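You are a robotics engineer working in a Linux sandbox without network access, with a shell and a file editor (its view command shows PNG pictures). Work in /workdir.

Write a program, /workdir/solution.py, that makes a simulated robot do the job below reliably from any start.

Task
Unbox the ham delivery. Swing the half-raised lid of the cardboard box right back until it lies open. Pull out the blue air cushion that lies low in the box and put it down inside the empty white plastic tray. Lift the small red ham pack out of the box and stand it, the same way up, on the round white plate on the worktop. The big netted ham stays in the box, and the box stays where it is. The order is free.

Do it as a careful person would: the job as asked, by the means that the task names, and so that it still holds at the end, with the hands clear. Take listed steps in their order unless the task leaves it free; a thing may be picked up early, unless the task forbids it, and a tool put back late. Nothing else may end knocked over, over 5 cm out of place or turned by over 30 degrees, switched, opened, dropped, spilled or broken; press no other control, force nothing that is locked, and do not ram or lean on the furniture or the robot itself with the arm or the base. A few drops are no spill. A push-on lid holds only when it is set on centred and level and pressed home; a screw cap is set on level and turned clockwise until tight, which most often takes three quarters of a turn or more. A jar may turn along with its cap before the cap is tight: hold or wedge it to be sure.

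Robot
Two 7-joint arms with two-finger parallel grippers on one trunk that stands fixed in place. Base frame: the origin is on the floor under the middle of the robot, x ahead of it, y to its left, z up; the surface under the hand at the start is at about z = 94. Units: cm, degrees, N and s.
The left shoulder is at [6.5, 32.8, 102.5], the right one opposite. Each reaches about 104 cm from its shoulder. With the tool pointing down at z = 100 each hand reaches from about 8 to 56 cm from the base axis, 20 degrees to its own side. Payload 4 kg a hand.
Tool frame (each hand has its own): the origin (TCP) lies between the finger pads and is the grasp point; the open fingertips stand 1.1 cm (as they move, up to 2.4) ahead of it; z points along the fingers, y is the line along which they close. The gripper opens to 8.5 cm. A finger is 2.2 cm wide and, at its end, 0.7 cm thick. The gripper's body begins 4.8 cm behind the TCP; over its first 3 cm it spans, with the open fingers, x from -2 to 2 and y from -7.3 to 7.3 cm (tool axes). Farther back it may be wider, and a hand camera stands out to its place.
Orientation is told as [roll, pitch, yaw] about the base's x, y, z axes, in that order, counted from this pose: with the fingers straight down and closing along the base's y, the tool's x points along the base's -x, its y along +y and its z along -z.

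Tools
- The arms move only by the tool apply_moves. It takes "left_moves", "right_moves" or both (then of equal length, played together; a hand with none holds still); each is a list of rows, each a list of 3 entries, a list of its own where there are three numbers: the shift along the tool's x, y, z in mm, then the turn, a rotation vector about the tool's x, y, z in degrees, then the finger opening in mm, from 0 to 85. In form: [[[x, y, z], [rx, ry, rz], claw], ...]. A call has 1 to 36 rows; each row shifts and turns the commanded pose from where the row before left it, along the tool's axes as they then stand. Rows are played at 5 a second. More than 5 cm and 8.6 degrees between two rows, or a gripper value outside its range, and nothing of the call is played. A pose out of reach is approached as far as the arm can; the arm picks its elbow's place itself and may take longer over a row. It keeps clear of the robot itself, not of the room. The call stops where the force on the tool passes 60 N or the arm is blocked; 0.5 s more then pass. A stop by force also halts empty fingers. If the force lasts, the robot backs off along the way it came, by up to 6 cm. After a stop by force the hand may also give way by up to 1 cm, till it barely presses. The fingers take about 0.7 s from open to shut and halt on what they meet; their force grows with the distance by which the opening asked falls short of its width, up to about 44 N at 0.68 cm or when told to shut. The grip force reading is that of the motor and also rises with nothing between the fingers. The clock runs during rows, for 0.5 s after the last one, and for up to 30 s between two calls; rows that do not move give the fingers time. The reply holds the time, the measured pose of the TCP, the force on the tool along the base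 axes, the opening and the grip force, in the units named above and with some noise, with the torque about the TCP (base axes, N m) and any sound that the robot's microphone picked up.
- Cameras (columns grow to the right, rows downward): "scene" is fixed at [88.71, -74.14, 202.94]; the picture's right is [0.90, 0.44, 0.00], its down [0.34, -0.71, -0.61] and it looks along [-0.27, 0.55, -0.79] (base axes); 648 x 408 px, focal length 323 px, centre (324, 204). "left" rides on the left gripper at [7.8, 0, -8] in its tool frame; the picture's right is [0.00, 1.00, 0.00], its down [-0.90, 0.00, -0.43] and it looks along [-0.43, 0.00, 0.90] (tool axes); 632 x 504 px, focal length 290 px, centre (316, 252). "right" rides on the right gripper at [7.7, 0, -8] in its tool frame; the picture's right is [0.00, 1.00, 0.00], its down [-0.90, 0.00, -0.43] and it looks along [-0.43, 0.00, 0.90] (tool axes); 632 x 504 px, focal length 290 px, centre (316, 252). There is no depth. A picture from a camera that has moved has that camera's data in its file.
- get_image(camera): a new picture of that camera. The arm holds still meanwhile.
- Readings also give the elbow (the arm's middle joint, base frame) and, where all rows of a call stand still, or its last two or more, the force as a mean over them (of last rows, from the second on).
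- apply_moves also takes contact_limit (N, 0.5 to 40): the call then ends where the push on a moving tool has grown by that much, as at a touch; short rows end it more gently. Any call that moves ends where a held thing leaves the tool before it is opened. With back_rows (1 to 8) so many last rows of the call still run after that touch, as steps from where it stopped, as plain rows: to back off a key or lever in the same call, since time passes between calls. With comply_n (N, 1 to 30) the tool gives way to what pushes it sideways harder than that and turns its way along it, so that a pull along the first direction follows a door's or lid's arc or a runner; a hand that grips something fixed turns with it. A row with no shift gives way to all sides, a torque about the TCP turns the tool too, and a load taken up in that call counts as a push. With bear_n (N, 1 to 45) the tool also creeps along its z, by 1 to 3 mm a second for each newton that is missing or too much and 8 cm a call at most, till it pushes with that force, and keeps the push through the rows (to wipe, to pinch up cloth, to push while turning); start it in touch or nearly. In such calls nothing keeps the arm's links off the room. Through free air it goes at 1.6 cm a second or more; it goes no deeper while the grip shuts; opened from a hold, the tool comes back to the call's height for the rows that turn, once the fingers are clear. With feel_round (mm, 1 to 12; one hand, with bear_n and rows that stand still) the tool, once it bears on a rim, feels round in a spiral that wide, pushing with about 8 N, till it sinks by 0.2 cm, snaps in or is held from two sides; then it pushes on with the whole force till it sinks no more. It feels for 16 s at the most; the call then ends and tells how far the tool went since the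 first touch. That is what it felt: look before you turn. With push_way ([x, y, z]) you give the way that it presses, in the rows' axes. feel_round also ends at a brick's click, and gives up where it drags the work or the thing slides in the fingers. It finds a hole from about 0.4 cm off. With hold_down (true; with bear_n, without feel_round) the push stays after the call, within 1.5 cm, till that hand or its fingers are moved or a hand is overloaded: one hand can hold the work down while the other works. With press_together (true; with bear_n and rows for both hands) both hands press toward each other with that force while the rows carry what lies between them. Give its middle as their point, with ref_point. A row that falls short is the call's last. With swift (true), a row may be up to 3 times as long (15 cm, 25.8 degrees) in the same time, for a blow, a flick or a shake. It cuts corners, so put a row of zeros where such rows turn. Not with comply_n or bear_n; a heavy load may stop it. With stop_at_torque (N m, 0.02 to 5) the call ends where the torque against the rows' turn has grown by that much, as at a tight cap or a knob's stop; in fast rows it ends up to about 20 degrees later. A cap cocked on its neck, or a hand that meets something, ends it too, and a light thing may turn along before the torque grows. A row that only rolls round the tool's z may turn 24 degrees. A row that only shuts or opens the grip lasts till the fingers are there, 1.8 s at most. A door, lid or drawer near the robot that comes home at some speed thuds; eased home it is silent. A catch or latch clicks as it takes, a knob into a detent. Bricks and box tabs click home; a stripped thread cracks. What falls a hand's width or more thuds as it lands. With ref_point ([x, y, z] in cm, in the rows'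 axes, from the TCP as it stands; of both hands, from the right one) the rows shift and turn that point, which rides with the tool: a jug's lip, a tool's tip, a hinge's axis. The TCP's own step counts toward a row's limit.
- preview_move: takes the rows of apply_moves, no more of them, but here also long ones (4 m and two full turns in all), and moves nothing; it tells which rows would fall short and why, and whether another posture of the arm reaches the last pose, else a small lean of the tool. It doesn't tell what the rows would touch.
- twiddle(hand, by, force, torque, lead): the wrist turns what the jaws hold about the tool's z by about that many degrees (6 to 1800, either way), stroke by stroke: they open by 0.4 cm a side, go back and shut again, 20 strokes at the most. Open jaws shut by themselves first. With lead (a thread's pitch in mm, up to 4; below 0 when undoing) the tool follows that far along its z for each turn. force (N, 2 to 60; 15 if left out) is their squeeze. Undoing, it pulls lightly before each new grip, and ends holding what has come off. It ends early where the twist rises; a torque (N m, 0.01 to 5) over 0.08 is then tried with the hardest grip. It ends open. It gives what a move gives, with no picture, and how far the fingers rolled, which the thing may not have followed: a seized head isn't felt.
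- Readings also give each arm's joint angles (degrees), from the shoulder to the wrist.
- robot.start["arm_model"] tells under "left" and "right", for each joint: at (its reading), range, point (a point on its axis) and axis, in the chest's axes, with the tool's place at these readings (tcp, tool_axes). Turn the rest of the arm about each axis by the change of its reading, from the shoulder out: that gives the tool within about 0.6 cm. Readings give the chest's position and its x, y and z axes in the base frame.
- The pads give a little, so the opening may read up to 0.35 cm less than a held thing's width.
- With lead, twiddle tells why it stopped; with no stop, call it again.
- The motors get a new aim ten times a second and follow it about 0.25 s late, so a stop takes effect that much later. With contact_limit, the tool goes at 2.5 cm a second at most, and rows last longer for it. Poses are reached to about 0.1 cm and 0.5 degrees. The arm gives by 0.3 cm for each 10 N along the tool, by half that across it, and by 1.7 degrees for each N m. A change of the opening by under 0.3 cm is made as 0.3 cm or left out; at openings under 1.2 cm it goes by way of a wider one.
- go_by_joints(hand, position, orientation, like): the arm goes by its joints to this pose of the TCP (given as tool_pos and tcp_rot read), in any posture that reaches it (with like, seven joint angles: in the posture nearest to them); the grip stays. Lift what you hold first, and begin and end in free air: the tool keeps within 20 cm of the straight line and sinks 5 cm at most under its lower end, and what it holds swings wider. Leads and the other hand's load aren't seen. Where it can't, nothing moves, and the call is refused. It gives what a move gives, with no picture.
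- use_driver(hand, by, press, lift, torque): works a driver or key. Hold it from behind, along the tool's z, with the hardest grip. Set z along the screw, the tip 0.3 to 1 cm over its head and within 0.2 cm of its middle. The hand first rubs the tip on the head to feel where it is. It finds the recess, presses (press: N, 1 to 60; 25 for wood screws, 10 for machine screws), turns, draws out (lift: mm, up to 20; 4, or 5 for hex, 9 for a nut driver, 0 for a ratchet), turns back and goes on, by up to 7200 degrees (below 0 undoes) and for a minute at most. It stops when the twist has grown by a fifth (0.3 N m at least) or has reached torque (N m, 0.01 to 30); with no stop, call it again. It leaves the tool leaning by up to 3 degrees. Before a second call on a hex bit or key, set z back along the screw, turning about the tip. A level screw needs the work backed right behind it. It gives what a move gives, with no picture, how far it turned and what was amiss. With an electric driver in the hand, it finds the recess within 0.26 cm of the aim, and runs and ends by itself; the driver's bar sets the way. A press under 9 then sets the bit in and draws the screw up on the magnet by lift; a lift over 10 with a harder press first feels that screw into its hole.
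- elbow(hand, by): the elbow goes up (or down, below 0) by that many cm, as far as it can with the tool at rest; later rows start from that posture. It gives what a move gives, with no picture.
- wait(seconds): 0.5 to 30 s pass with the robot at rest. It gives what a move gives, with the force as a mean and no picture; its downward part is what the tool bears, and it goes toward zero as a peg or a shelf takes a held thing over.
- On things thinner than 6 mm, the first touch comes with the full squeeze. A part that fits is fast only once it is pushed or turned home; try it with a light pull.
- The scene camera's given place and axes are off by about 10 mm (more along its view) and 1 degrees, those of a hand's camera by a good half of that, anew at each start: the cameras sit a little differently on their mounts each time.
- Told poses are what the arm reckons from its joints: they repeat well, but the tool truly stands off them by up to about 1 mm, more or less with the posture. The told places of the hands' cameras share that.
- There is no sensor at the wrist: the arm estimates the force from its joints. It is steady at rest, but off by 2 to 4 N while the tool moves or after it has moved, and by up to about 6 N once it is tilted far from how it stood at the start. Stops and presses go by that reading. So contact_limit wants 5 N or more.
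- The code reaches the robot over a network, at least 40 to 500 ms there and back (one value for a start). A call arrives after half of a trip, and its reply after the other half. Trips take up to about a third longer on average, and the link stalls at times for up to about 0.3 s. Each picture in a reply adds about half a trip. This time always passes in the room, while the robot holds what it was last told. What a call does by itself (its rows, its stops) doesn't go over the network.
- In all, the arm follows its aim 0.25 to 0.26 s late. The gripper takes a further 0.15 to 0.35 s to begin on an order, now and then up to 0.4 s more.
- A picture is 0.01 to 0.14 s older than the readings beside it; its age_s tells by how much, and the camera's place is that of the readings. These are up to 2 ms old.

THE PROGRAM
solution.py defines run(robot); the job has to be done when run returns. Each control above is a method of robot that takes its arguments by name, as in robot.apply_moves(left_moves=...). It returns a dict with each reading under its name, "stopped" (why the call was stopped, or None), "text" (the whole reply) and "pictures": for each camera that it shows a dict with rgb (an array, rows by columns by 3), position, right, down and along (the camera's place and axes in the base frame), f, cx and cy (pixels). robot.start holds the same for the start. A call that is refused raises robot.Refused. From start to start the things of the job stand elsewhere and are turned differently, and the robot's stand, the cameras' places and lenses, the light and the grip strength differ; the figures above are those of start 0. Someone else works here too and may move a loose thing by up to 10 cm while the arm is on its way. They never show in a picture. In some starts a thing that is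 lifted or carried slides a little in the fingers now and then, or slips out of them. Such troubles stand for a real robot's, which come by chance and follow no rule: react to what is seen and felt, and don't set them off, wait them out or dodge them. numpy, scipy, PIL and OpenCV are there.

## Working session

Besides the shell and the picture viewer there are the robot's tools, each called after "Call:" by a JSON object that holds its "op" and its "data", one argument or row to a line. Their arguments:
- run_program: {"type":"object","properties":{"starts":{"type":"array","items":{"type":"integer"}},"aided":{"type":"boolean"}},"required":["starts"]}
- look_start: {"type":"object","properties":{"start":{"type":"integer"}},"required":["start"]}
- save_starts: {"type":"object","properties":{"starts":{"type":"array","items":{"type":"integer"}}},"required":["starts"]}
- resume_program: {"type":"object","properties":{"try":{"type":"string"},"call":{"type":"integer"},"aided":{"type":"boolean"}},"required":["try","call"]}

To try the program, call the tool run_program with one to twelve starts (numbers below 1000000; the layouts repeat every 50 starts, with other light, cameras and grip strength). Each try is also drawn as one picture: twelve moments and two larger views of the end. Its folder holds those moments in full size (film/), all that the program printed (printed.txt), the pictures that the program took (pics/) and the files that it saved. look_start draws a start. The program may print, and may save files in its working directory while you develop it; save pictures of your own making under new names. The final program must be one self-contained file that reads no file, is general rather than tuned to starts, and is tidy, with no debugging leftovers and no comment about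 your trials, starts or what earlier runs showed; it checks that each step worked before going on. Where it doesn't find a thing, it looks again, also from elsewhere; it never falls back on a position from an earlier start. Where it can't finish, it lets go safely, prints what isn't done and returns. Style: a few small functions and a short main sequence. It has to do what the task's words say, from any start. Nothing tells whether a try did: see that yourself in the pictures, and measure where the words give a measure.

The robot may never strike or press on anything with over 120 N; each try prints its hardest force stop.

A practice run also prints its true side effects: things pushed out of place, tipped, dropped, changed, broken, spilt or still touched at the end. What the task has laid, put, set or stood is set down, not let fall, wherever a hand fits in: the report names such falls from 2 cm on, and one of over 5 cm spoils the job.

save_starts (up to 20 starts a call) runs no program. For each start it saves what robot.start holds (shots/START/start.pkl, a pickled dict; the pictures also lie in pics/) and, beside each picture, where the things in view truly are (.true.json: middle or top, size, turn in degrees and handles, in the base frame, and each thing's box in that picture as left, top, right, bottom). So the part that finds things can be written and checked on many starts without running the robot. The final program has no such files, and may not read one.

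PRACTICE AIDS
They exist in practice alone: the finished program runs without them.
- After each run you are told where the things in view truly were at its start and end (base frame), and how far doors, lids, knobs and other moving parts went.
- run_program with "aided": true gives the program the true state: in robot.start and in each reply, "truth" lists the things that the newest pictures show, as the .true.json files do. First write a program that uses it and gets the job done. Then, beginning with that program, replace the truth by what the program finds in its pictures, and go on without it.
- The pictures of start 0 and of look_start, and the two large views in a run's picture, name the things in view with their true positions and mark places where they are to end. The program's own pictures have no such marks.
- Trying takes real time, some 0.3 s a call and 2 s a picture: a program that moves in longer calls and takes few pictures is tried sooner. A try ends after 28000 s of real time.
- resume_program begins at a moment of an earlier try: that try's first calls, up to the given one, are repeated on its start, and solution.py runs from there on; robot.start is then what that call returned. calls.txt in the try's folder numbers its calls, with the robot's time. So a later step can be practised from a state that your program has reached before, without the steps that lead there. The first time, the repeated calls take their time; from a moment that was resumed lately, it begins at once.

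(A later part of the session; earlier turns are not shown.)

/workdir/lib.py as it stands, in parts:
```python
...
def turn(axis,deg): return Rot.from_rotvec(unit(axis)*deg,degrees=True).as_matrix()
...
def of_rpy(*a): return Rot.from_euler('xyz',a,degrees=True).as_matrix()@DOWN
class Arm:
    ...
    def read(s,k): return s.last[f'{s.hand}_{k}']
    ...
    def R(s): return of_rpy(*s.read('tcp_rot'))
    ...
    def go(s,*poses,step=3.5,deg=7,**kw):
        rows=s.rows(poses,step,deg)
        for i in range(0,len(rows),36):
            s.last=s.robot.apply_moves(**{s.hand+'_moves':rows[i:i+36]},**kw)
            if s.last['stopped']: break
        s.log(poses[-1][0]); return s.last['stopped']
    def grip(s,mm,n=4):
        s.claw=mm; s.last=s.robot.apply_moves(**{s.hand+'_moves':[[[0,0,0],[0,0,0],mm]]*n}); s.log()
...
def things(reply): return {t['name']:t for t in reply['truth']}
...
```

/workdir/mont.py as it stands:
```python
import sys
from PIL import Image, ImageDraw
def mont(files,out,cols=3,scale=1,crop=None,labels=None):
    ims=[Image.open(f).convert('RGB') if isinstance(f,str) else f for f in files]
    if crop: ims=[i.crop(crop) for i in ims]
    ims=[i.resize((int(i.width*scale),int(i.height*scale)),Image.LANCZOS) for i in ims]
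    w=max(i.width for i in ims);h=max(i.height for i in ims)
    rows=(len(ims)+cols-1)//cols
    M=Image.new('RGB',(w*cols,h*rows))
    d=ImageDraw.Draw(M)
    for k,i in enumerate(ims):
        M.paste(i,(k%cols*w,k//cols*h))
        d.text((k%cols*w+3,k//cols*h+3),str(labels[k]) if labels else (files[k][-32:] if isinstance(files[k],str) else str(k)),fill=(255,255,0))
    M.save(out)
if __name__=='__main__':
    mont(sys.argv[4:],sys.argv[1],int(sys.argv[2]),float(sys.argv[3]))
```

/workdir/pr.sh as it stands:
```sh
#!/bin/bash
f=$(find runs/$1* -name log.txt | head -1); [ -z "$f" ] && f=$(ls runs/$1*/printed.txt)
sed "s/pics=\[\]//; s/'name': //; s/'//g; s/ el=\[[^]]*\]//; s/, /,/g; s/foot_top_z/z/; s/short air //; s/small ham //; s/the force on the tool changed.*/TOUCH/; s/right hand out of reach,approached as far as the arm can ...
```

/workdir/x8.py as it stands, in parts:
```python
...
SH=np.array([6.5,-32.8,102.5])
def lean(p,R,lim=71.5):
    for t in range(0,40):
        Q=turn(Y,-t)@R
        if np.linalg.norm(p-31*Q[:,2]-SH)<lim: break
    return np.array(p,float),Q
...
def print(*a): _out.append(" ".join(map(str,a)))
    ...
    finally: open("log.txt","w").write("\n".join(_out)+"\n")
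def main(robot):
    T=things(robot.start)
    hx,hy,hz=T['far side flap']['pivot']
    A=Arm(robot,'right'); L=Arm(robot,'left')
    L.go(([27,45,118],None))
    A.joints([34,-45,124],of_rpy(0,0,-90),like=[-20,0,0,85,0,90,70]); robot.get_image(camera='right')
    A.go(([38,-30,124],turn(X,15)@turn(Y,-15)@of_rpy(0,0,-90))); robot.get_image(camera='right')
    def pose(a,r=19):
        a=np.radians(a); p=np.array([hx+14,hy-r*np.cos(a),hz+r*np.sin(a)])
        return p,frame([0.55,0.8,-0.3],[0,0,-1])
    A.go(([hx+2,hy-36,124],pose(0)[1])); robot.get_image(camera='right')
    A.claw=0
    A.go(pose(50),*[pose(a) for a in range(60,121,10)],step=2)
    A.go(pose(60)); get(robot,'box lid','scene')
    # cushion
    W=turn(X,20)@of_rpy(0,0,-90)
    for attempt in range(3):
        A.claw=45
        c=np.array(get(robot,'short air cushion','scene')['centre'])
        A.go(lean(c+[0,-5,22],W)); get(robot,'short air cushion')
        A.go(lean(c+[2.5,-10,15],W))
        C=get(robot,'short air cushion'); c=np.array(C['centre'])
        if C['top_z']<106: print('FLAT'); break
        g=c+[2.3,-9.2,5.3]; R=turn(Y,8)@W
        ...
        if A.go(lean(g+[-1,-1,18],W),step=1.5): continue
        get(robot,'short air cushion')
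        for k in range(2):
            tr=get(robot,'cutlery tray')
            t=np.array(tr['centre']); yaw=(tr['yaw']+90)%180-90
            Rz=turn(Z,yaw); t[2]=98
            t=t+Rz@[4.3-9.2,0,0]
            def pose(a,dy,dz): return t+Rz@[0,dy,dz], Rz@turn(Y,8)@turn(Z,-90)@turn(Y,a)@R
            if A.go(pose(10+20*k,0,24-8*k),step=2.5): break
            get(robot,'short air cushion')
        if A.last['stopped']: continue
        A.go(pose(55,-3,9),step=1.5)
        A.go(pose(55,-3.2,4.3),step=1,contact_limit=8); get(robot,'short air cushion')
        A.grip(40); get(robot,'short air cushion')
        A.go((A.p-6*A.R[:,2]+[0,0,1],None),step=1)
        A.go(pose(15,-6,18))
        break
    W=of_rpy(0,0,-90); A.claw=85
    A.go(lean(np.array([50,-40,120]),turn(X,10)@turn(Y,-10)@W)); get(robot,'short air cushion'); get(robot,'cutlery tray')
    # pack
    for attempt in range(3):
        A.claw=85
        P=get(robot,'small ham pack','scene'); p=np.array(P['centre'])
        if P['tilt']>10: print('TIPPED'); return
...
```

Call:
{"op": "run_program", "data": {
  "starts": [2,3,8,9],
  "aided": true
}}

```text
start 2: the program ran to its end; ended at 128 s after 70 calls; force stops 0; side effects: none; picture: runs/010_start2/film.png
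truly, at the start (base frame, cm): box lid middle [81.8, -3.4, 123.2], turned to 70.6 degrees (shut 0.0, open 197.0); small ham pack middle [71.8, -23.6, 100.0], turned 90.0 degrees; side plate middle [38.5, -15.0, 95.0], turned 90.0 degrees; short air cushion middle [55.0, -13.5, 100.1]; cutlery tray middle [44.8, -48.3, 96.0], turned 162.0 degrees; far side flap middle [49.8, -8.7, 120.8], turned to 19.5 degrees (shut 0.0, open 80.0); far tuck tab middle [48.8, -15.8, 139.3], turned to 24.0 degrees (shut 0.0, open 80.0)
truly, at the end (base frame, cm): box lid middle [81.8, 16.6, 103.6], turned to 198.3 degrees (shut 0.0, open 197.0); small ham pack middle [38.5, -15.0, 100.2], turned 90.0 degrees; side plate middle [38.5, -15.0, 95.0], turned 90.0 degrees; short air cushion middle [49.6, -48.0, 97.4]; cutlery tray middle [44.8, -48.3, 96.0], turned 162.0 degrees; far tuck tab middle [48.8, 36.8, 103.7], turned to 24.0 degrees (shut 0.0, open 80.0); far side flap middle [49.8, 18.0, 109.3], turned to 19.5 degrees (shut 0.0, open 80.0)
truly, parts that move: box lid turns from 0 (shut) to 197 (open) degrees: 70.6 at the start, 70.6 to 198.3 on the way, 198.3 at the end; far side flap turns from 0 (shut) to 80 (open) degrees: 19.5 at the start, 19.5 to 19.5 on the way, 19.5 at the end; far tuck tab turns from 0 (shut) to 80 (open) degrees: 24 at the start, 24 to 24 on the way, 24 at the end; front flap turns from 90 (shut) to 21 (open) degrees: 22 at the start, 22 to 22 on the way, 22 at the end

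start 3: the program ran to its end; ended at 111 s after 70 calls; force stops 0; side effects: none; picture: runs/010_start3/film.png
truly, at the start (base frame, cm): box lid middle [81.8, 6.6, 123.2], turned to 70.6 degrees (shut 0.0, open 197.0); small ham pack middle [71.8, -13.6, 100.0], turned 90.0 degrees; side plate middle [37.4, -16.7, 95.0], turned -177.0 degrees; short air cushion middle [55.0, -3.5, 100.1]; cutlery tray middle [57.1, -44.4, 96.0], turned 4.0 degrees; far side flap middle [49.8, 1.3, 120.8], turned to 19.5 degrees (shut 0.0, open 80.0); far tuck tab middle [48.8, -5.8, 139.3], turned to 24.0 degrees (shut 0.0, open 80.0)
truly, at the end (base frame, cm): box lid middle [81.8, 26.6, 103.6], turned to 198.3 degrees (shut 0.0, open 197.0); small ham pack middle [37.3, -16.9, 100.2], turned 91.0 degrees; side plate middle [37.4, -16.7, 95.0], turned -177.0 degrees; short air cushion middle [61.5, -42.5, 97.3]; cutlery tray middle [57.1, -44.4, 96.0], turned 4.0 degrees; far tuck tab middle [48.8, 46.8, 103.7], turned to 24.0 degrees (shut 0.0, open 80.0); far side flap middle [49.8, 28.0, 109.3], turned to 19.5 degrees (shut 0.0, open 80.0)
truly, parts that move: box lid turns from 0 (shut) to 197 (open) degrees: 70.6 at the start, 70.6 to 198.3 on the way, 198.3 at the end; far side flap turns from 0 (shut) to 80 (open) degrees: 19.5 at the start, 19.5 to 19.5 on the way, 19.5 at the end; far tuck tab turns from 0 (shut) to 80 (open) degrees: 24 at the start, 24 to 24 on the way, 24 at the end; front flap turns from 90 (shut) to 21 (open) degrees: 22 at the start, 22 to 22 on the way, 22 at the end

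start 8: the program ran to its end; ended at 113 s after 70 calls; force stops 0; side effects: none; picture: runs/010_start8/film.png
truly, at the start (base frame, cm): box lid middle [86.8, -8.4, 123.2], turned to 70.6 degrees (shut 0.0, open 197.0); small ham pack middle [76.8, -28.6, 100.0], turned 90.0 degrees; side plate middle [43.5, -20.0, 95.0], turned 90.0 degrees; short air cushion middle [60.0, -18.5, 100.1]; cutlery tray middle [56.3, -55.0, 96.0], turned -160.0 degrees; far side flap middle [54.8, -13.7, 120.8], turned to 19.5 degrees (shut 0.0, open 80.0); far tuck tab middle [53.8, -20.8, 139.3], turned to 24.0 degrees (shut 0.0, open 80.0)
truly, at the end (base frame, cm): box lid middle [86.8, 11.6, 103.6], turned to 198.3 degrees (shut 0.0, open 197.0); small ham pack middle [43.6, -20.2, 100.2], turned 90.0 degrees; side plate middle [43.5, -20.0, 95.0], turned 90.0 degrees; short air cushion middle [62.2, -54.1, 97.5]; cutlery tray middle [56.3, -55.0, 96.0], turned -160.0 degrees; far tuck tab middle [53.8, 31.8, 103.7], turned to 24.0 degrees (shut 0.0, open 80.0); far side flap middle [54.8, 13.0, 109.3], turned to 19.5 degrees (shut 0.0, open 80.0)
truly, parts that move: box lid turns from 0 (shut) to 197 (open) degrees: 70.6 at the start, 70.6 to 198.3 on the way, 198.3 at the end; far side flap turns from 0 (shut) to 80 (open) degrees: 19.5 at the start, 19.5 to 19.5 on the way, 19.5 at the end; far tuck tab turns from 0 (shut) to 80 (open) degrees: 24 at the start, 24 to 24 on the way, 24 at the end; front flap turns from 90 (shut) to 21 (open) degrees: 22 at the start, 22 to 22 on the way, 22 at the end

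start 9: the program ran to its end; ended at 120 s after 70 calls; force stops 0; side effects: none; picture: runs/010_start9/film.png
truly, at the start (base frame, cm): box lid middle [86.8, 1.6, 123.2], turned to 70.6 degrees (shut 0.0, open 197.0); small ham pack middle [76.8, -18.6, 100.0], turned 90.0 degrees; side plate middle [39.9, -5.9, 95.0], turned -95.0 degrees; short air cushion middle [60.0, -8.5, 100.1]; cutlery tray middle [54.6, -41.2, 96.0], turned 172.0 degrees; far side flap middle [54.8, -3.7, 120.8], turned to 19.5 degrees (shut 0.0, open 80.0); far tuck tab middle [53.8, -10.8, 139.3], turned to 24.0 degrees (shut 0.0, open 80.0)
truly, at the end (base frame, cm): box lid middle [86.8, 21.6, 103.6], turned to 198.3 degrees (shut 0.0, open 197.0); small ham pack middle [39.5, -6.0, 100.2], turned 88.0 degrees; side plate middle [39.9, -5.9, 95.0], turned -95.0 degrees; short air cushion middle [59.3, -40.2, 97.3]; cutlery tray middle [54.6, -41.2, 96.0], turned 172.0 degrees; far tuck tab middle [53.8, 41.8, 103.7], turned to 24.0 degrees (shut 0.0, open 80.0); far side flap middle [54.8, 23.0, 109.3], turned to 19.5 degrees (shut 0.0, open 80.0)
truly, parts that move: box lid turns from 0 (shut) to 197 (open) degrees: 70.6 at the start, 70.6 to 204.5 on the way, 198.3 at the end; far side flap turns from 0 (shut) to 80 (open) degrees: 19.5 at the start, 19.5 to 19.5 on the way, 19.5 at the end; far tuck tab turns from 0 (shut) to 80 (open) degrees: 24 at the start, 24 to 24 on the way, 24 at the end; front flap turns from 90 (shut) to 21 (open) degrees: 22 at the start, 22 to 22 on the way, 22 at the end
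```

```bash
cd /workdir; ls runs/010_start2; ./pr.sh 010_start8 150 | sed 's/ r=\[[^]]*\]//' | sed -n 16,34p; for s in 2 3 8 9; do echo $s; ./pr.sh 010_start$s 260 | sed 's/ r=\[[^]]*\]//;s/ F=\[[^]]*\]//' | grep "REACH\|TOUCH\|stopped\|thud"; done; python3 -c "
from mont import mont;import glob
f=[]
for s in (2,3,8,9):
  g=sorted(glob.glob(f'runs/010_start{s}/pics/*right.png')); f+=[g[7],g[8],g[12]]
mont(f[:9],'tmp/a.png',3,.6)"
```

```text
calls.txt
film
film.png
log.txt
pics
printed.txt
solution.py
t=48.0 r p=[62.76,-27.69,110.47] err=0.08 F=[1.0,-2.2,-0.7] gap=1.99/21.0 q=[-9,47,-16,29,-10,111,83] 
t=50.6 r p=[61.3,-28.67,123.3] err=0.1 F=[0.5,-0.2,-0.4] gap=1.99/20.8 q=[-11,36,-17,26,-10,111,85] 
    {cushion,centre: [62.0,-19.5,117.4],corners: [[60.0,-31.8,111.7],[61.8,-32.7,126.9],[63.7,-6.3,119.5],[62.6,-6.0,115.2]]}
    {cutlery tray,centre: [56.3,-55.0,96.0],yaw: -160.0,tilt: 0}
t=54.6 r p=[54.1,-49.68,122.24] err=7.4 F=[-0.8,-0.2,1.4] gap=1.99/21.0 q=[-41,38,-38,27,2,118,45] REACH: row 10 (row 10: joint 
    {cushion,centre: [60.4,-43.3,116.0],corners: [[48.0,-47.6,112.0],[52.0,-53.3,125.6],[73.2,-41.8,124.7],[69.8,-34.4,109.2]]}
    {cutlery tray,centre: [56.3,-55.0,96.0],yaw: -160.0,tilt: 0}
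t=56.7 r p=[53.61,-51.09,120.67] err=8.91 F=[0.6,-0.4,0.6] gap=1.99/20.7 q=[-46,41,-47,29,6,118,40] REACH: row 2 (row 2: joint 6
    {cushion,centre: [60.1,-44.8,114.6],corners: [[47.3,-47.8,110.9],[51.4,-54.9,123.8],[73.4,-44.9,122.8],[69.9,-36.2,108.0]]}
t=58.1 r p=[53.47,-51.56,119.9] err=15.16 F=[0.7,-0.6,0.5] gap=1.99/21.2 q=[-47,42,-47,29,4,118,39] REACH: row 1 (row 1: joint 6
t=60.3 r p=[53.32,-52.79,117.17] err=16.4 F=[-0.1,-1.4,1.5] gap=1.99/20.8 q=[-50,47,-52,30,5,118,35] REACH: row 4 (row 4: joint 
    {cushion,centre: [59.9,-46.2,111.4],corners: [[46.6,-47.8,108.4],[51.1,-56.8,120.0],[73.6,-48.3,118.3],[69.8,-37.5,105.1]]}
t=62.9 r p=[53.33,-52.77,117.18] err=None F=[0.0,-1.4,1.4] gap=3.99/0.0 q=[-50,47,-52,30,5,118,35] 
    {cushion,centre: [62.2,-54.1,97.5],corners: [[49.0,-57.4,99.3],[58.2,-69.6,99.5],[77.5,-56.0,95.8],[68.4,-41.1,95.6]]}
t=64.2 r p=[53.25,-52.81,117.39] err=6.67 F=[1.6,-1.2,-1.0] gap=3.95/0.1 q=[-50,46,-48,30,2,118,36] REACH: row 1 (row 1: joint 6
t=65.3 r p=[53.28,-53.99,117.34] err=8.44 F=[0.6,-0.3,-0.7] gap=3.95/0.1 q=[-51,47,-53,29,7,118,35] REACH: row 1 (row 1: joint 6
t=68.2 r p=[50.08,-39.98,119.99] err=0.08 F=[-0.4,-1.9,-0.8] gap=8.5/0.0 q=[-57,26,-72,63,17,96,82] 
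    {cushion,centre: [62.2,-54.1,97.5],corners: [[49.0,-57.4,99.3],[58.2,-69.6,99.5],[77.5,-56.0,95.8],[68.4,-41.1,95.6]]}
    {cutlery tray,centre: [56.3,-55.0,96.0],yaw: -160.0,tilt: 0}
2
t=120.9 r p=[38.49,-14.95,102.32] err=1.82 gap=7.1/42.9 q=[2,13,-33,98,7,71,53] stopped in row 16 (right hand): TOUCH
3
t=104.5 r p=[37.38,-16.72,102.36] err=1.86 gap=7.04/28.8 q=[10,9,-20,102,3,70,60] stopped in row 15 (right hand): TOUCH
8
t=54.6 r p=[54.1,-49.68,122.24] err=7.4 gap=1.99/21.0 q=[-41,38,-38,27,2,118,45] REACH: row 10 (row 10: joint 6 at its end (1 is at the shoulder); short by 2.5 cm and 6.0 degrees)
t=56.7 r p=[53.61,-51.09,120.67] err=8.91 gap=1.99/20.7 q=[-46,41,-47,29,6,118,40] REACH: row 2 (row 2: joint 6 at its end (1 is at the shoulder); short by 2.2 cm and 7.0 degrees)
t=58.1 r p=[53.47,-51.56,119.9] err=15.16 gap=1.99/21.2 q=[-47,42,-47,29,4,118,39] REACH: row 1 (row 1: joint 6 at its end (1 is at the shoulder); short by 0.5 cm and 2.0 degrees)
t=60.3 r p=[53.32,-52.79,117.17] err=16.4 gap=1.99/20.8 q=[-50,47,-52,30,5,118,35] REACH: row 4 (row 4: joint 6 at its end (1 is at the shoulder); short by 1.0 cm and 3.0 degrees)
t=64.2 r p=[53.25,-52.81,117.39] err=6.67 gap=3.95/0.1 q=[-50,46,-48,30,2,118,36] REACH: row 1 (row 1: joint 6 at its end (1 is at the shoulder); short by 0.8 cm and 0.0 degrees)
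t=65.3 r p=[53.28,-53.99,117.34] err=8.44 gap=3.95/0.1 q=[-51,47,-53,29,7,118,35] REACH: row 1 (row 1: joint 6 at its end (1 is at the shoulder); short by 2.1 cm and 3.0 degrees)
t=106.7 r p=[43.59,-20.09,102.42] err=1.92 gap=7.07/20.5 q=[-24,24,-62,93,22,76,48] stopped in row 15 (right hand): TOUCH
9
t=114.2 r p=[39.88,-5.87,102.77] err=2.27 gap=7.0/28.3 q=[25,20,-18,87,6,74,46] stopped in row 14 (right hand): TOUCH
```

View /workdir/tmp/a.png

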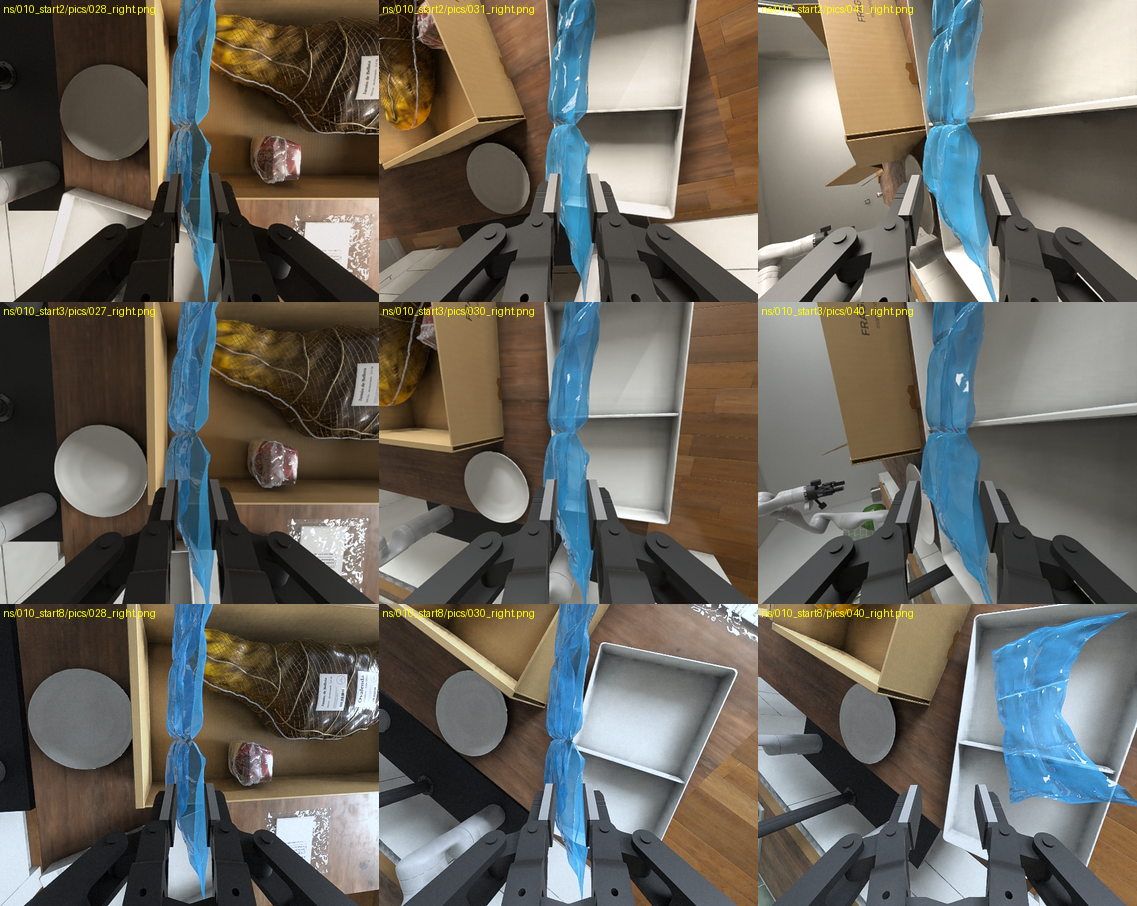

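```bash
cd /workdir; python3 - <<'E'
s=open('x8.py').read()
a=s.index("def lean"); b=s.index("def get")
s=s[:a]+'''def reachable(p,R,lim=71.5):
    d=p-31*R[:,2]-SH; n=np.linalg.norm(d)
    if n>lim: return False
    beta=np.degrees(np.arccos(np.clip((31.4**2+n*n-42.1**2)/(2*31.4*n),-1,1)))
    return np.degrees(np.arccos(d@R[:,2]/n))-beta<112
def lean(p,R,lim=71.5):
    p=np.array(p,float); ax=np.cross(p-SH,Z)
    for t in range(0,40):
        Q=turn(ax,t)@R
        if reachable(p,Q,lim): break
    return p,Q
'''+s[b:]
s=s.replace("W=turn(X,20)@of","W=turn(X,30)@of").replace("Rz@turn(Y,8)@turn(Z,-90)","Rz@turn(Y,5)@turn(Z,-90)")
s=s.replace("A.go(pose(10+20*k,0,24-8*k),step=2.5)","A.go(lean(*pose(10+20*k,0,24-8*k)),step=2.5)").replace("A.go(pose(15,-6,18))","A.go(lean(*pose(15,-6,18)))")
open('x8.py','w').write(s)
E
cat lib.py x8.py > solution.py
```

```text
(no output)
```

Call:
{"op": "run_program", "data": {
  "starts": [4,5,6,7,8,10,11,12],
  "aided": true
}}

```text
start 4: the program ran to its end; ended at 132 s after 83 calls; force stops 0; side effects: none; picture: runs/011_start4/film.png
truly, at the start (base frame, cm): box lid middle [81.8, -3.4, 123.2], turned to 70.6 degrees (shut 0.0, open 197.0); small ham pack middle [71.8, -23.6, 100.0], turned 90.0 degrees; side plate middle [38.5, -15.0, 95.0], turned 90.0 degrees; short air cushion middle [55.0, -13.5, 100.1]; cutlery tray middle [50.1, -54.1, 96.0], turned -177.0 degrees; far side flap middle [49.8, -8.7, 120.8], turned to 19.5 degrees (shut 0.0, open 80.0); far tuck tab middle [48.8, -15.8, 139.3], turned to 24.0 degrees (shut 0.0, open 80.0)
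truly, at the end (base frame, cm): box lid middle [81.8, 16.6, 103.6], turned to 198.2 degrees (shut 0.0, open 197.0); small ham pack middle [38.1, -15.1, 100.2], turned 90.0 degrees; side plate middle [38.5, -15.0, 95.0], turned 90.0 degrees; short air cushion middle [54.1, -51.9, 97.5]; cutlery tray middle [50.1, -54.1, 96.0], turned -177.0 degrees; far tuck tab middle [48.8, 36.8, 103.7], turned to 24.0 degrees (shut 0.0, open 80.0); far side flap middle [49.8, 18.0, 109.3], turned to 19.5 degrees (shut 0.0, open 80.0)
truly, parts that move: box lid turns from 0 (shut) to 197 (open) degrees: 70.6 at the start, 70.6 to 198.3 on the way, 198.2 at the end; far side flap turns from 0 (shut) to 80 (open) degrees: 19.5 at the start, 19.5 to 19.5 on the way, 19.5 at the end; far tuck tab turns from 0 (shut) to 80 (open) degrees: 24 at the start, 24 to 24 on the way, 24 at the end; front flap turns from 90 (shut) to 21 (open) degrees: 22 at the start, 22 to 22 on the way, 22 at the end

start 5: the program ran to its end; ended at 106 s after 70 calls; force stops 0; side effects: none; picture: runs/011_start5/film.png
truly, at the start (base frame, cm): box lid middle [81.8, -3.4, 123.2], turned to 70.6 degrees (shut 0.0, open 197.0); small ham pack middle [71.8, -23.6, 100.0], turned 90.0 degrees; side plate middle [34.6, -21.0, 95.0], turned -96.0 degrees; short air cushion middle [55.0, -13.5, 100.1]; cutlery tray middle [48.7, -52.2, 96.0], turned -173.0 degrees; far side flap middle [49.8, -8.7, 120.8], turned to 19.5 degrees (shut 0.0, open 80.0); far tuck tab middle [48.8, -15.8, 139.3], turned to 24.0 degrees (shut 0.0, open 80.0)
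truly, at the end (base frame, cm): box lid middle [81.8, 16.6, 103.6], turned to 198.3 degrees (shut 0.0, open 197.0); small ham pack middle [34.5, -21.1, 100.2], turned 90.0 degrees; side plate middle [34.6, -21.0, 95.0], turned -96.0 degrees; short air cushion middle [52.6, -49.8, 97.5]; cutlery tray middle [48.7, -52.2, 96.0], turned -173.0 degrees; far tuck tab middle [48.8, 36.8, 103.7], turned to 24.0 degrees (shut 0.0, open 80.0); far side flap middle [49.8, 18.0, 109.3], turned to 19.5 degrees (shut 0.0, open 80.0)
truly, parts that move: box lid turns from 0 (shut) to 197 (open) degrees: 70.6 at the start, 70.6 to 198.3 on the way, 198.3 at the end; far side flap turns from 0 (shut) to 80 (open) degrees: 19.5 at the start, 19.5 to 19.5 on the way, 19.5 at the end; far tuck tab turns from 0 (shut) to 80 (open) degrees: 24 at the start, 24 to 24 on the way, 24 at the end; front flap turns from 90 (shut) to 21 (open) degrees: 22 at the start, 22 to 22 on the way, 22 at the end

start 6: the program ran to its end; ended at 119 s after 85 calls; force stops 0; side effects: small ham pack was let fall 5 cm into its place; picture: runs/011_start6/film.png
truly, at the start (base frame, cm): box lid middle [81.8, -8.4, 123.2], turned to 70.6 degrees (shut 0.0, open 197.0); small ham pack middle [71.8, -28.6, 100.0], turned 90.0 degrees; side plate middle [38.5, -20.0, 95.0], turned 90.0 degrees; short air cushion middle [55.0, -18.5, 100.1]; cutlery tray middle [58.1, -49.9, 96.0], turned -5.0 degrees; far side flap middle [49.8, -13.7, 120.8], turned to 19.5 degrees (shut 0.0, open 80.0); far tuck tab middle [48.8, -20.8, 139.3], turned to 24.0 degrees (shut 0.0, open 80.0)
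truly, at the end (base frame, cm): box lid middle [81.8, 11.6, 103.6], turned to 198.2 degrees (shut 0.0, open 197.0); small ham pack middle [70.4, -29.6, 100.0], turned 94.0 degrees; side plate middle [38.5, -20.0, 95.0], turned 90.0 degrees; short air cushion middle [62.5, -48.5, 97.4]; cutlery tray middle [58.1, -49.9, 96.0], turned -5.0 degrees; cardboard box middle [81.8, -18.7, 101.1], turned 90.0 degrees; netted ham middle [80.9, -14.9, 100.6], turned 90.0 degrees; far tuck tab middle [48.8, 31.8, 103.7], turned to 24.0 degrees (shut 0.0, open 80.0); delivery note middle [87.7, -52.3, 94.3], its own corners [[92.8, -59.7, 94.2], [92.8, -59.7, 94.2], [92.8, -59.7, 94.1], [92.8, -59.7, 94.2]], 27% lying open; clear document bag middle [89.2, -52.3, 94.2], its own corners [[79.3, -43.0, 94.1], [79.8, -62.0, 94.1], [98.4, -61.5, 94.3], [97.9, -42.6, 94.3]], 100% lying open; far side flap middle [49.8, 13.0, 109.3], turned to 19.5 degrees (shut 0.0, open 80.0)
truly, parts that move: box lid turns from 0 (shut) to 197 (open) degrees: 70.6 at the start, 70.6 to 198.3 on the way, 198.2 at the end; far side flap turns from 0 (shut) to 80 (open) degrees: 19.5 at the start, 19.5 to 19.5 on the way, 19.5 at the end; far tuck tab turns from 0 (shut) to 80 (open) degrees: 24 at the start, 24 to 24 on the way, 24 at the end; front flap turns from 90 (shut) to 21 (open) degrees: 22 at the start, 22 to 22 on the way, 22 at the end

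start 7: the program ran to its end; ended at 101 s after 70 calls; force stops 0; side effects: none; picture: runs/011_start7/film.png
truly, at the start (base frame, cm): box lid middle [81.8, -3.4, 123.2], turned to 70.6 degrees (shut 0.0, open 197.0); small ham pack middle [71.8, -23.6, 100.0], turned 90.0 degrees; side plate middle [36.0, -12.4, 95.0], turned -179.0 degrees; short air cushion middle [55.0, -13.5, 100.1]; cutlery tray middle [55.1, -54.2, 96.0], turned -178.0 degrees; far side flap middle [49.8, -8.7, 120.8], turned to 19.5 degrees (shut 0.0, open 80.0); far tuck tab middle [48.8, -15.8, 139.3], turned to 24.0 degrees (shut 0.0, open 80.0)
truly, at the end (base frame, cm): box lid middle [81.8, 16.6, 103.6], turned to 198.3 degrees (shut 0.0, open 197.0); small ham pack middle [36.0, -12.5, 100.2], turned 90.0 degrees; side plate middle [36.0, -12.4, 95.0], turned -179.0 degrees; short air cushion middle [59.4, -52.4, 97.4]; cutlery tray middle [55.1, -54.2, 96.0], turned -178.0 degrees; far tuck tab middle [48.8, 36.8, 103.7], turned to 24.0 degrees (shut 0.0, open 80.0); far side flap middle [49.8, 18.0, 109.3], turned to 19.5 degrees (shut 0.0, open 80.0)
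truly, parts that move: box lid turns from 0 (shut) to 197 (open) degrees: 70.6 at the start, 70.6 to 198.3 on the way, 198.3 at the end; far side flap turns from 0 (shut) to 80 (open) degrees: 19.5 at the start, 19.5 to 19.5 on the way, 19.5 at the end; far tuck tab turns from 0 (shut) to 80 (open) degrees: 24 at the start, 24 to 24 on the way, 24 at the end; front flap turns from 90 (shut) to 21 (open) degrees: 22 at the start, 22 to 23.7 on the way, 23.7 at the end

start 8: the program ran to its end; ended at 120 s after 70 calls; force stops 0; side effects: none; picture: runs/011_start8/film.png
truly, at the start (base frame, cm): box lid middle [86.8, -8.4, 123.2], turned to 70.6 degrees (shut 0.0, open 197.0); small ham pack middle [76.8, -28.6, 100.0], turned 90.0 degrees; side plate middle [43.5, -20.0, 95.0], turned 90.0 degrees; short air cushion middle [60.0, -18.5, 100.1]; cutlery tray middle [56.3, -55.0, 96.0], turned -160.0 degrees; far side flap middle [54.8, -13.7, 120.8], turned to 19.5 degrees (shut 0.0, open 80.0); far tuck tab middle [53.8, -20.8, 139.3], turned to 24.0 degrees (shut 0.0, open 80.0)
truly, at the end (base frame, cm): box lid middle [86.8, 11.6, 103.6], turned to 198.3 degrees (shut 0.0, open 197.0); small ham pack middle [43.5, -20.2, 100.2], turned 90.0 degrees; side plate middle [43.5, -20.0, 95.0], turned 90.0 degrees; short air cushion middle [60.5, -53.7, 98.2]; cutlery tray middle [56.3, -55.0, 96.0], turned -160.0 degrees; far tuck tab middle [53.8, 31.8, 103.7], turned to 24.0 degrees (shut 0.0, open 80.0); far side flap middle [54.8, 13.0, 109.3], turned to 19.5 degrees (shut 0.0, open 80.0)
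truly, parts that move: box lid turns from 0 (shut) to 197 (open) degrees: 70.6 at the start, 70.6 to 198.3 on the way, 198.3 at the end; far side flap turns from 0 (shut) to 80 (open) degrees: 19.5 at the start, 19.5 to 19.5 on the way, 19.5 at the end; far tuck tab turns from 0 (shut) to 80 (open) degrees: 24 at the start, 24 to 24 on the way, 24 at the end; front flap turns from 90 (shut) to 21 (open) degrees: 22 at the start, 22 to 22 on the way, 22 at the end

start 10: the program ran to its end; ended at 122 s after 70 calls; force stops 0; side effects: none; picture: runs/011_start10/film.png
truly, at the start (base frame, cm): box lid middle [81.8, -8.4, 123.2], turned to 70.6 degrees (shut 0.0, open 197.0); small ham pack middle [71.8, -28.6, 100.0], turned 90.0 degrees; side plate middle [35.1, -9.1, 95.0], turned -81.0 degrees; short air cushion middle [55.0, -18.5, 100.1]; cutlery tray middle [46.2, -51.4, 96.0], turned -4.0 degrees; far side flap middle [49.8, -13.7, 120.8], turned to 19.5 degrees (shut 0.0, open 80.0); far tuck tab middle [48.8, -20.8, 139.3], turned to 24.0 degrees (shut 0.0, open 80.0)
truly, at the end (base frame, cm): box lid middle [81.8, 11.6, 103.6], turned to 198.3 degrees (shut 0.0, open 197.0); small ham pack middle [34.4, -9.8, 100.2], turned 86.0 degrees; side plate middle [35.1, -9.1, 95.0], turned -81.0 degrees; short air cushion middle [50.5, -49.8, 97.4]; cutlery tray middle [46.2, -51.4, 96.0], turned -4.0 degrees; far side flap middle [49.8, 13.0, 109.3], turned to 19.5 degrees (shut 0.0, open 80.0); far tuck tab middle [48.8, 31.8, 103.7], turned to 24.0 degrees (shut 0.0, open 80.0)
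truly, parts that move: box lid turns from 0 (shut) to 197 (open) degrees: 70.6 at the start, 70.6 to 198.3 on the way, 198.3 at the end; far side flap turns from 0 (shut) to 80 (open) degrees: 19.5 at the start, 19.5 to 19.5 on the way, 19.5 at the end; far tuck tab turns from 0 (shut) to 80 (open) degrees: 24 at the start, 24 to 24 on the way, 24 at the end; front flap turns from 90 (shut) to 21 (open) degrees: 22 at the start, 22 to 22 on the way, 22 at the end

start 11: the program ran to its end; ended at 119 s after 70 calls; force stops 0; side effects: none; picture: runs/011_start11/film.png
truly, at the start (base frame, cm): box lid middle [81.8, 1.6, 123.2], turned to 70.6 degrees (shut 0.0, open 197.0); small ham pack middle [71.8, -18.6, 100.0], turned 90.0 degrees; side plate middle [35.8, -12.2, 95.0], turned 85.0 degrees; short air cushion middle [55.0, -8.5, 100.1]; cutlery tray middle [56.0, -42.0, 96.0], turned -180.0 degrees; far side flap middle [49.8, -3.7, 120.8], turned to 19.5 degrees (shut 0.0, open 80.0); far tuck tab middle [48.8, -10.8, 139.3], turned to 24.0 degrees (shut 0.0, open 80.0)
truly, at the end (base frame, cm): box lid middle [81.8, 21.6, 103.6], turned to 198.3 degrees (shut 0.0, open 197.0); small ham pack middle [35.6, -12.5, 100.2], turned 90.0 degrees; side plate middle [35.8, -12.2, 95.0], turned 85.0 degrees; short air cushion middle [60.3, -40.2, 97.4]; cutlery tray middle [56.0, -42.0, 96.0], turned -180.0 degrees; far tuck tab middle [48.8, 41.8, 103.7], turned to 24.0 degrees (shut 0.0, open 80.0); far side flap middle [49.8, 23.0, 109.3], turned to 19.5 degrees (shut 0.0, open 80.0)
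truly, parts that move: box lid turns from 0 (shut) to 197 (open) degrees: 70.6 at the start, 70.6 to 198.3 on the way, 198.3 at the end; far side flap turns from 0 (shut) to 80 (open) degrees: 19.5 at the start, 19.5 to 19.5 on the way, 19.5 at the end; far tuck tab turns from 0 (shut) to 80 (open) degrees: 24 at the start, 24 to 24 on the way, 24 at the end; front flap turns from 90 (shut) to 21 (open) degrees: 22 at the start, 22 to 22 on the way, 22 at the end

start 12: the program ran to its end; ended at 113 s after 70 calls; force stops 0; side effects: none; picture: runs/011_start12/film.png
truly, at the start (base frame, cm): box lid middle [81.8, 6.6, 123.2], turned to 70.6 degrees (shut 0.0, open 197.0); small ham pack middle [71.8, -13.6, 100.0], turned 90.0 degrees; side plate middle [36.3, 1.7, 95.0], turned -1.0 degrees; short air cushion middle [55.0, -3.5, 100.1]; cutlery tray middle [58.5, -37.5, 96.0], turned 179.0 degrees; far side flap middle [49.8, 1.3, 120.8], turned to 19.5 degrees (shut 0.0, open 80.0); far tuck tab middle [48.8, -5.8, 139.3], turned to 24.0 degrees (shut 0.0, open 80.0)
truly, at the end (base frame, cm): box lid middle [81.8, 26.6, 103.6], turned to 198.3 degrees (shut 0.0, open 197.0); small ham pack middle [36.4, 1.7, 100.2], turned 89.0 degrees; side plate middle [36.3, 1.7, 95.0], turned -1.0 degrees; short air cushion middle [62.8, -35.9, 97.4]; cutlery tray middle [58.5, -37.5, 96.0], turned 179.0 degrees; far tuck tab middle [48.8, 46.8, 103.7], turned to 24.0 degrees (shut 0.0, open 80.0); far side flap middle [49.8, 28.0, 109.3], turned to 19.5 degrees (shut 0.0, open 80.0)
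truly, parts that move: box lid turns from 0 (shut) to 197 (open) degrees: 70.6 at the start, 70.6 to 198.3 on the way, 198.3 at the end; far side flap turns from 0 (shut) to 80 (open) degrees: 19.5 at the start, 19.5 to 19.5 on the way, 19.5 at the end; far tuck tab turns from 0 (shut) to 80 (open) degrees: 24 at the start, 24 to 24 on the way, 24 at the end; front flap turns from 90 (shut) to 21 (open) degrees: 22 at the start, 22 to 22 on the way, 22 at the end
```

```bash
cd /workdir; for s in 4 6; do echo == $s; ./pr.sh 011_start$s 200 | sed 's/ q=\[[^]]*\]//; s/ err=[^ ]*//; s/ F=\[[^,]*,[^,]*,/ Fz=[/; s/    {pack,centre: /   /' | awk '/   \[/{f=1} f' | grep -v "gap=8.[45].* $\|plate" | awk '{ if ($0!=p) print; p=$0}' | cut -c1-130; done; ./pr.sh 011_start10 | grep "pack" | tail -8 | cut -c18-70
```

```text
== 4
   [71.8,-23.6,100.0],yaw: 90.0,tilt: 0}
t=85.4 r p=[71.8,-23.6,102.08] r=[0.2,0.0,-89.6] Fz=[0.5] gap=7.08/41.2 
   [71.8,-23.6,100.0],yaw: 91.0,tilt: 0}
t=87.9 r p=[69.05,-23.59,102.1] r=[0.1,0.0,-89.7] Fz=[-0.5] gap=7.08/41.0 
   [69.1,-23.6,100.0],yaw: 91.0,tilt: 0}
t=94.1 r p=[69.01,-23.6,101.99] r=[0.1,0.0,-90.2] Fz=[2.9] gap=7.08/40.7 
   [69.1,-23.6,100.0],yaw: 91.0,tilt: 0}
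t=96.5 r p=[68.93,-23.61,105.15] r=[0.3,-0.2,-90.0] Fz=[2.5] gap=6.13/4.1 stopped in row 4 (right hand): the held thing left the t
   [68.9,-23.6,100.0],yaw: 90.0,tilt: 7}
   [68.4,-24.2,100.0],yaw: 90.0,tilt: 0}
t=108.8 r p=[68.29,-24.19,102.08] r=[0.0,0.0,-90.3] Fz=[3.8] gap=7.08/40.4 
   [68.4,-24.2,100.0],yaw: 90.0,tilt: 0}
t=111.0 r p=[68.42,-24.17,104.9] r=[0.0,0.0,-89.8] Fz=[-2.1] gap=7.08/39.7 
   [68.5,-24.2,102.8],yaw: 91.0,tilt: 0}
t=114.3 r p=[65.43,-24.27,120.0] r=[11.9,1.6,-89.8] Fz=[-4.0] gap=7.08/40.4 
t=117.8 r p=[38.45,-14.95,119.97] r=[0.3,-0.1,-90.0] Fz=[-3.9] gap=6.97/36.0 
   [38.5,-15.1,117.6],yaw: 89.0,tilt: 4}
t=121.3 r p=[38.45,-14.93,105.94] r=[-0.2,0.3,-90.0] Fz=[-2.8] gap=6.97/35.1 
   [38.5,-15.1,103.6],yaw: 89.0,tilt: 4}
t=125.5 r p=[38.49,-14.91,102.78] r=[-0.2,0.3,-90.0] Fz=[-2.4] gap=6.97/36.0 stopped in row 14 (right hand): TOUCH
   [38.5,-15.1,100.4],yaw: 89.0,tilt: 4}
   [38.1,-15.1,100.2],yaw: 90.0,tilt: 0}
END
== 6
   [71.8,-28.6,100.0],yaw: 90.0,tilt: 0}
t=81.4 r p=[71.76,-28.69,101.97] r=[-0.1,-0.1,-90.2] Fz=[0.0] gap=7.12/22.9 
   [71.8,-28.6,100.0],yaw: 90.0,tilt: 0}
t=82.9 r p=[69.6,-28.61,102.05] r=[-0.2,-0.1,-90.2] Fz=[-2.3] gap=7.12/22.6 
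   [69.6,-28.5,100.0],yaw: 90.0,tilt: 0}
t=87.8 r p=[69.45,-28.61,102.08] r=[-0.1,0.1,-90.3] Fz=[0.6] gap=7.12/22.8 
   [69.5,-28.5,100.0],yaw: 90.0,tilt: 0}
t=89.7 r p=[69.49,-28.54,105.1] r=[0.3,0.1,-89.8] Fz=[2.2] gap=6.11/22.6 stopped in row 3 (right hand): the held thing left the to
   [69.6,-29.3,100.0],yaw: 87.0,tilt: 0}
   [69.5,-29.3,100.0],yaw: 87.0,tilt: 0}
t=100.6 r p=[69.43,-29.42,101.95] r=[0.0,0.0,-92.9] Fz=[0.3] gap=7.12/22.3 
   [69.5,-29.3,100.0],yaw: 87.0,tilt: 0}
t=102.5 r p=[69.51,-29.29,105.0] r=[0.0,0.1,-92.9] Fz=[-3.4] gap=7.12/23.0 
   [69.6,-29.1,103.0],yaw: 87.0,tilt: 0}
t=104.7 r p=[68.68,-29.26,111.11] r=[5.0,0.5,-93.3] Fz=[-0.7] gap=2.08/0.1 stopped in row 5 (right hand): the held thing left the 
   [69.9,-29.5,100.0],yaw: 85.0,tilt: 4}
t=106.2 r p=[65.89,-29.52,118.91] r=[10.9,0.6,-90.1] Fz=[-0.8] gap=7.92/0.0 
   [69.9,-29.5,100.0],yaw: 85.0,tilt: 4}
t=115.5 r p=[69.85,-29.48,102.0] r=[0.1,-0.3,-95.1] Fz=[-0.1] gap=7.07/23.2 
   [69.9,-29.5,100.0],yaw: 85.0,tilt: 4}
t=117.5 r p=[70.0,-29.52,104.9] r=[0.9,0.2,-95.1] Fz=[-4.5] gap=7.07/22.4 
   [70.1,-29.5,102.9],yaw: 85.0,tilt: 3}
t=119.3 r p=[68.94,-29.59,111.42] r=[6.2,1.0,-94.7] Fz=[-1.1] gap=3.36/1.8 stopped in row 5 (right hand): the held thing left the 
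END
 [71.8,-28.6,100.0],yaw: 90.0,tilt: 0}
 [69.5,-28.7,100.0],yaw: 90.0,tilt: 0}
 [69.5,-28.7,100.0],yaw: 90.0,tilt: 0}
 [69.5,-28.7,102.8],yaw: 90.0,tilt: 0}
 [35.0,-9.7,117.3],yaw: 86.0,tilt: 7}
 [35.1,-9.7,103.4],yaw: 87.0,tilt: 7}
 [35.1,-9.6,100.5],yaw: 87.0,tilt: 7}
 [34.4,-9.8,100.2],yaw: 86.0,tilt: 0}
```

```bash
cd /workdir; sed -n 44,54p runs/010_start2/calls.txt | tr '\n' ';'; python3 - <<'E'
s=open('x8.py').read()
a=s.index("def main(robot):")
open('x9.py','w').write(s[:a]+'''def main(robot):
    A=Arm(robot,'right'); A.claw=85
    for tilt,dy in ((0,0),(3,0),(6,0),(9,0),(6,1.2),(6,-1.2),(6,0)):
        P=things(robot.get_image(camera='scene'))['small ham pack']; p=np.array(P['centre'])
        R=turn(Z,P['yaw']-90)@turn(Y,-tilt)@of_rpy(0,0,-90)
        g=p+[0,dy,0]
        A.go((g-4*R[:,2],R),step=1)
        A.go((g,R),step=.4,contact_limit=6); z=A.p[2]
        out=[]
        for dz in (0.2,1.2,2.2,3.2) if dy==0 else (0.2,):
            A.go((g-(z+dz-g[2])*R[:,2],R),step=1); A.grip(0); out.append((round(A.p[2],1),A.read('finger_gap'))); A.grip(85)
        P=things(robot.get_image(camera='scene'))['small ham pack']
        print('RES',tilt,dy,'touch',z,[(float(a),b) for a,b in out],(np.array(P['centre'])-p).round(1),P['yaw'],P['tilt'])
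''')
E
cat lib.py x9.py > solution.py
```

```text
44 86.2 s apply_moves;45 86.5 s get_image;46 90.9 s apply_moves;47 93.0 s apply_moves;48 93.3 s get_image;49 95.7 s apply_moves;50 98.5 s apply_moves;51 99.5 s apply_moves;52 99.9 s get_image;53 102.4 s apply_moves;54 102.7 s get_image;
```

Call:
{"op": "resume_program", "data": {
  "try": "010_start2",
  "call": 51,
  "aided": true
}}

```text
start 2: the program ran to its end; ended at 259 s after 94 calls; force stops 0; side effects: none; picture: runs/012_start2/film.png
truly, at the start (base frame, cm): box lid middle [81.8, -3.4, 123.2], turned to 70.6 degrees (shut 0.0, open 197.0); small ham pack middle [71.8, -23.6, 100.0], turned 90.0 degrees; side plate middle [38.5, -15.0, 95.0], turned 90.0 degrees; short air cushion middle [55.0, -13.5, 100.1]; cutlery tray middle [44.8, -48.3, 96.0], turned 162.0 degrees; far side flap middle [49.8, -8.7, 120.8], turned to 19.5 degrees (shut 0.0, open 80.0); far tuck tab middle [48.8, -15.8, 139.3], turned to 24.0 degrees (shut 0.0, open 80.0)
truly, at the end (base frame, cm): box lid middle [81.8, 16.7, 103.7], turned to 198.1 degrees (shut 0.0, open 197.0); small ham pack middle [68.6, -23.5, 100.0], turned 88.0 degrees; side plate middle [38.5, -15.0, 95.0], turned 90.0 degrees; short air cushion middle [49.6, -48.0, 97.4]; cutlery tray middle [44.8, -48.3, 96.0], turned 162.0 degrees; cardboard box middle [81.8, -13.7, 101.1], turned 90.0 degrees; netted ham middle [80.9, -9.9, 100.6], turned 90.0 degrees; far tuck tab middle [48.8, 36.9, 103.8], turned to 24.3 degrees (shut 0.0, open 80.0); delivery note middle [87.7, -47.3, 94.3], its own corners [[92.8, -54.7, 94.2], [92.8, -54.7, 94.2], [92.8, -54.7, 94.1], [92.8, -54.7, 94.2]], 27% lying open; clear document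 bag middle [89.2, -47.3, 94.2], its own corners [[79.3, -38.0, 94.1], [79.8, -57.0, 94.1], [98.4, -56.5, 94.3], [97.9, -37.6, 94.3]], 100% lying open; far side flap middle [49.8, 18.0, 109.4], turned to 19.9 degrees (shut 0.0, open 80.0)
truly, parts that move: box lid turns from 0 (shut) to 197 (open) degrees: 70.6 at the start, 70.6 to 198.3 on the way, 198.1 at the end; far side flap turns from 0 (shut) to 80 (open) degrees: 19.5 at the start, 19.5 to 19.9 on the way, 19.9 at the end; far tuck tab turns from 0 (shut) to 80 (open) degrees: 24 at the start, 24 to 24.3 on the way, 24.3 at the end; front flap turns from 90 (shut) to 21 (open) degrees: 22 at the start, 22 to 22 on the way, 22 at the end
```

```bash
cd /workdir; ./pr.sh 012 | grep RES
```

```text
RES 0 0 touch 100.59 [(100.8,7.18),(101.8,7.1),(102.8,7.03),(103.9,6.73)] [0.  0.1 0. ] 90.0 0
RES 3 0 touch 100.76 [(101.0,7.03),(102.0,7.03),(103.0,6.99),(104.0,6.73)] [0. 0. 0.] 90.0 0
RES 6 0 touch 100.94 [(101.1,6.96),(102.1,6.96),(103.1,6.96),(104.2,6.59)] [-0.1  0.   0. ] 89.0 0
RES 9 0 touch 101.0 [(101.2,6.96),(102.2,6.96),(103.2,6.96),(104.2,6.62)] [-0.1  0.   0. ] 89.0 0
RES 6 1.2 touch 100.88 [(101.1,6.7)] [-0.1  0.   0. ] 89.0 0
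RES 6 -1.2 touch 100.95 [(101.2,6.99)] [-0.1  0.1  0. ] 88.0 0
RES 6 0 touch 100.96 [(101.2,6.92),(102.2,6.96),(103.1,6.96),(104.3,6.55)] [-0.1 -0.1  0. ] 88.0 0
```

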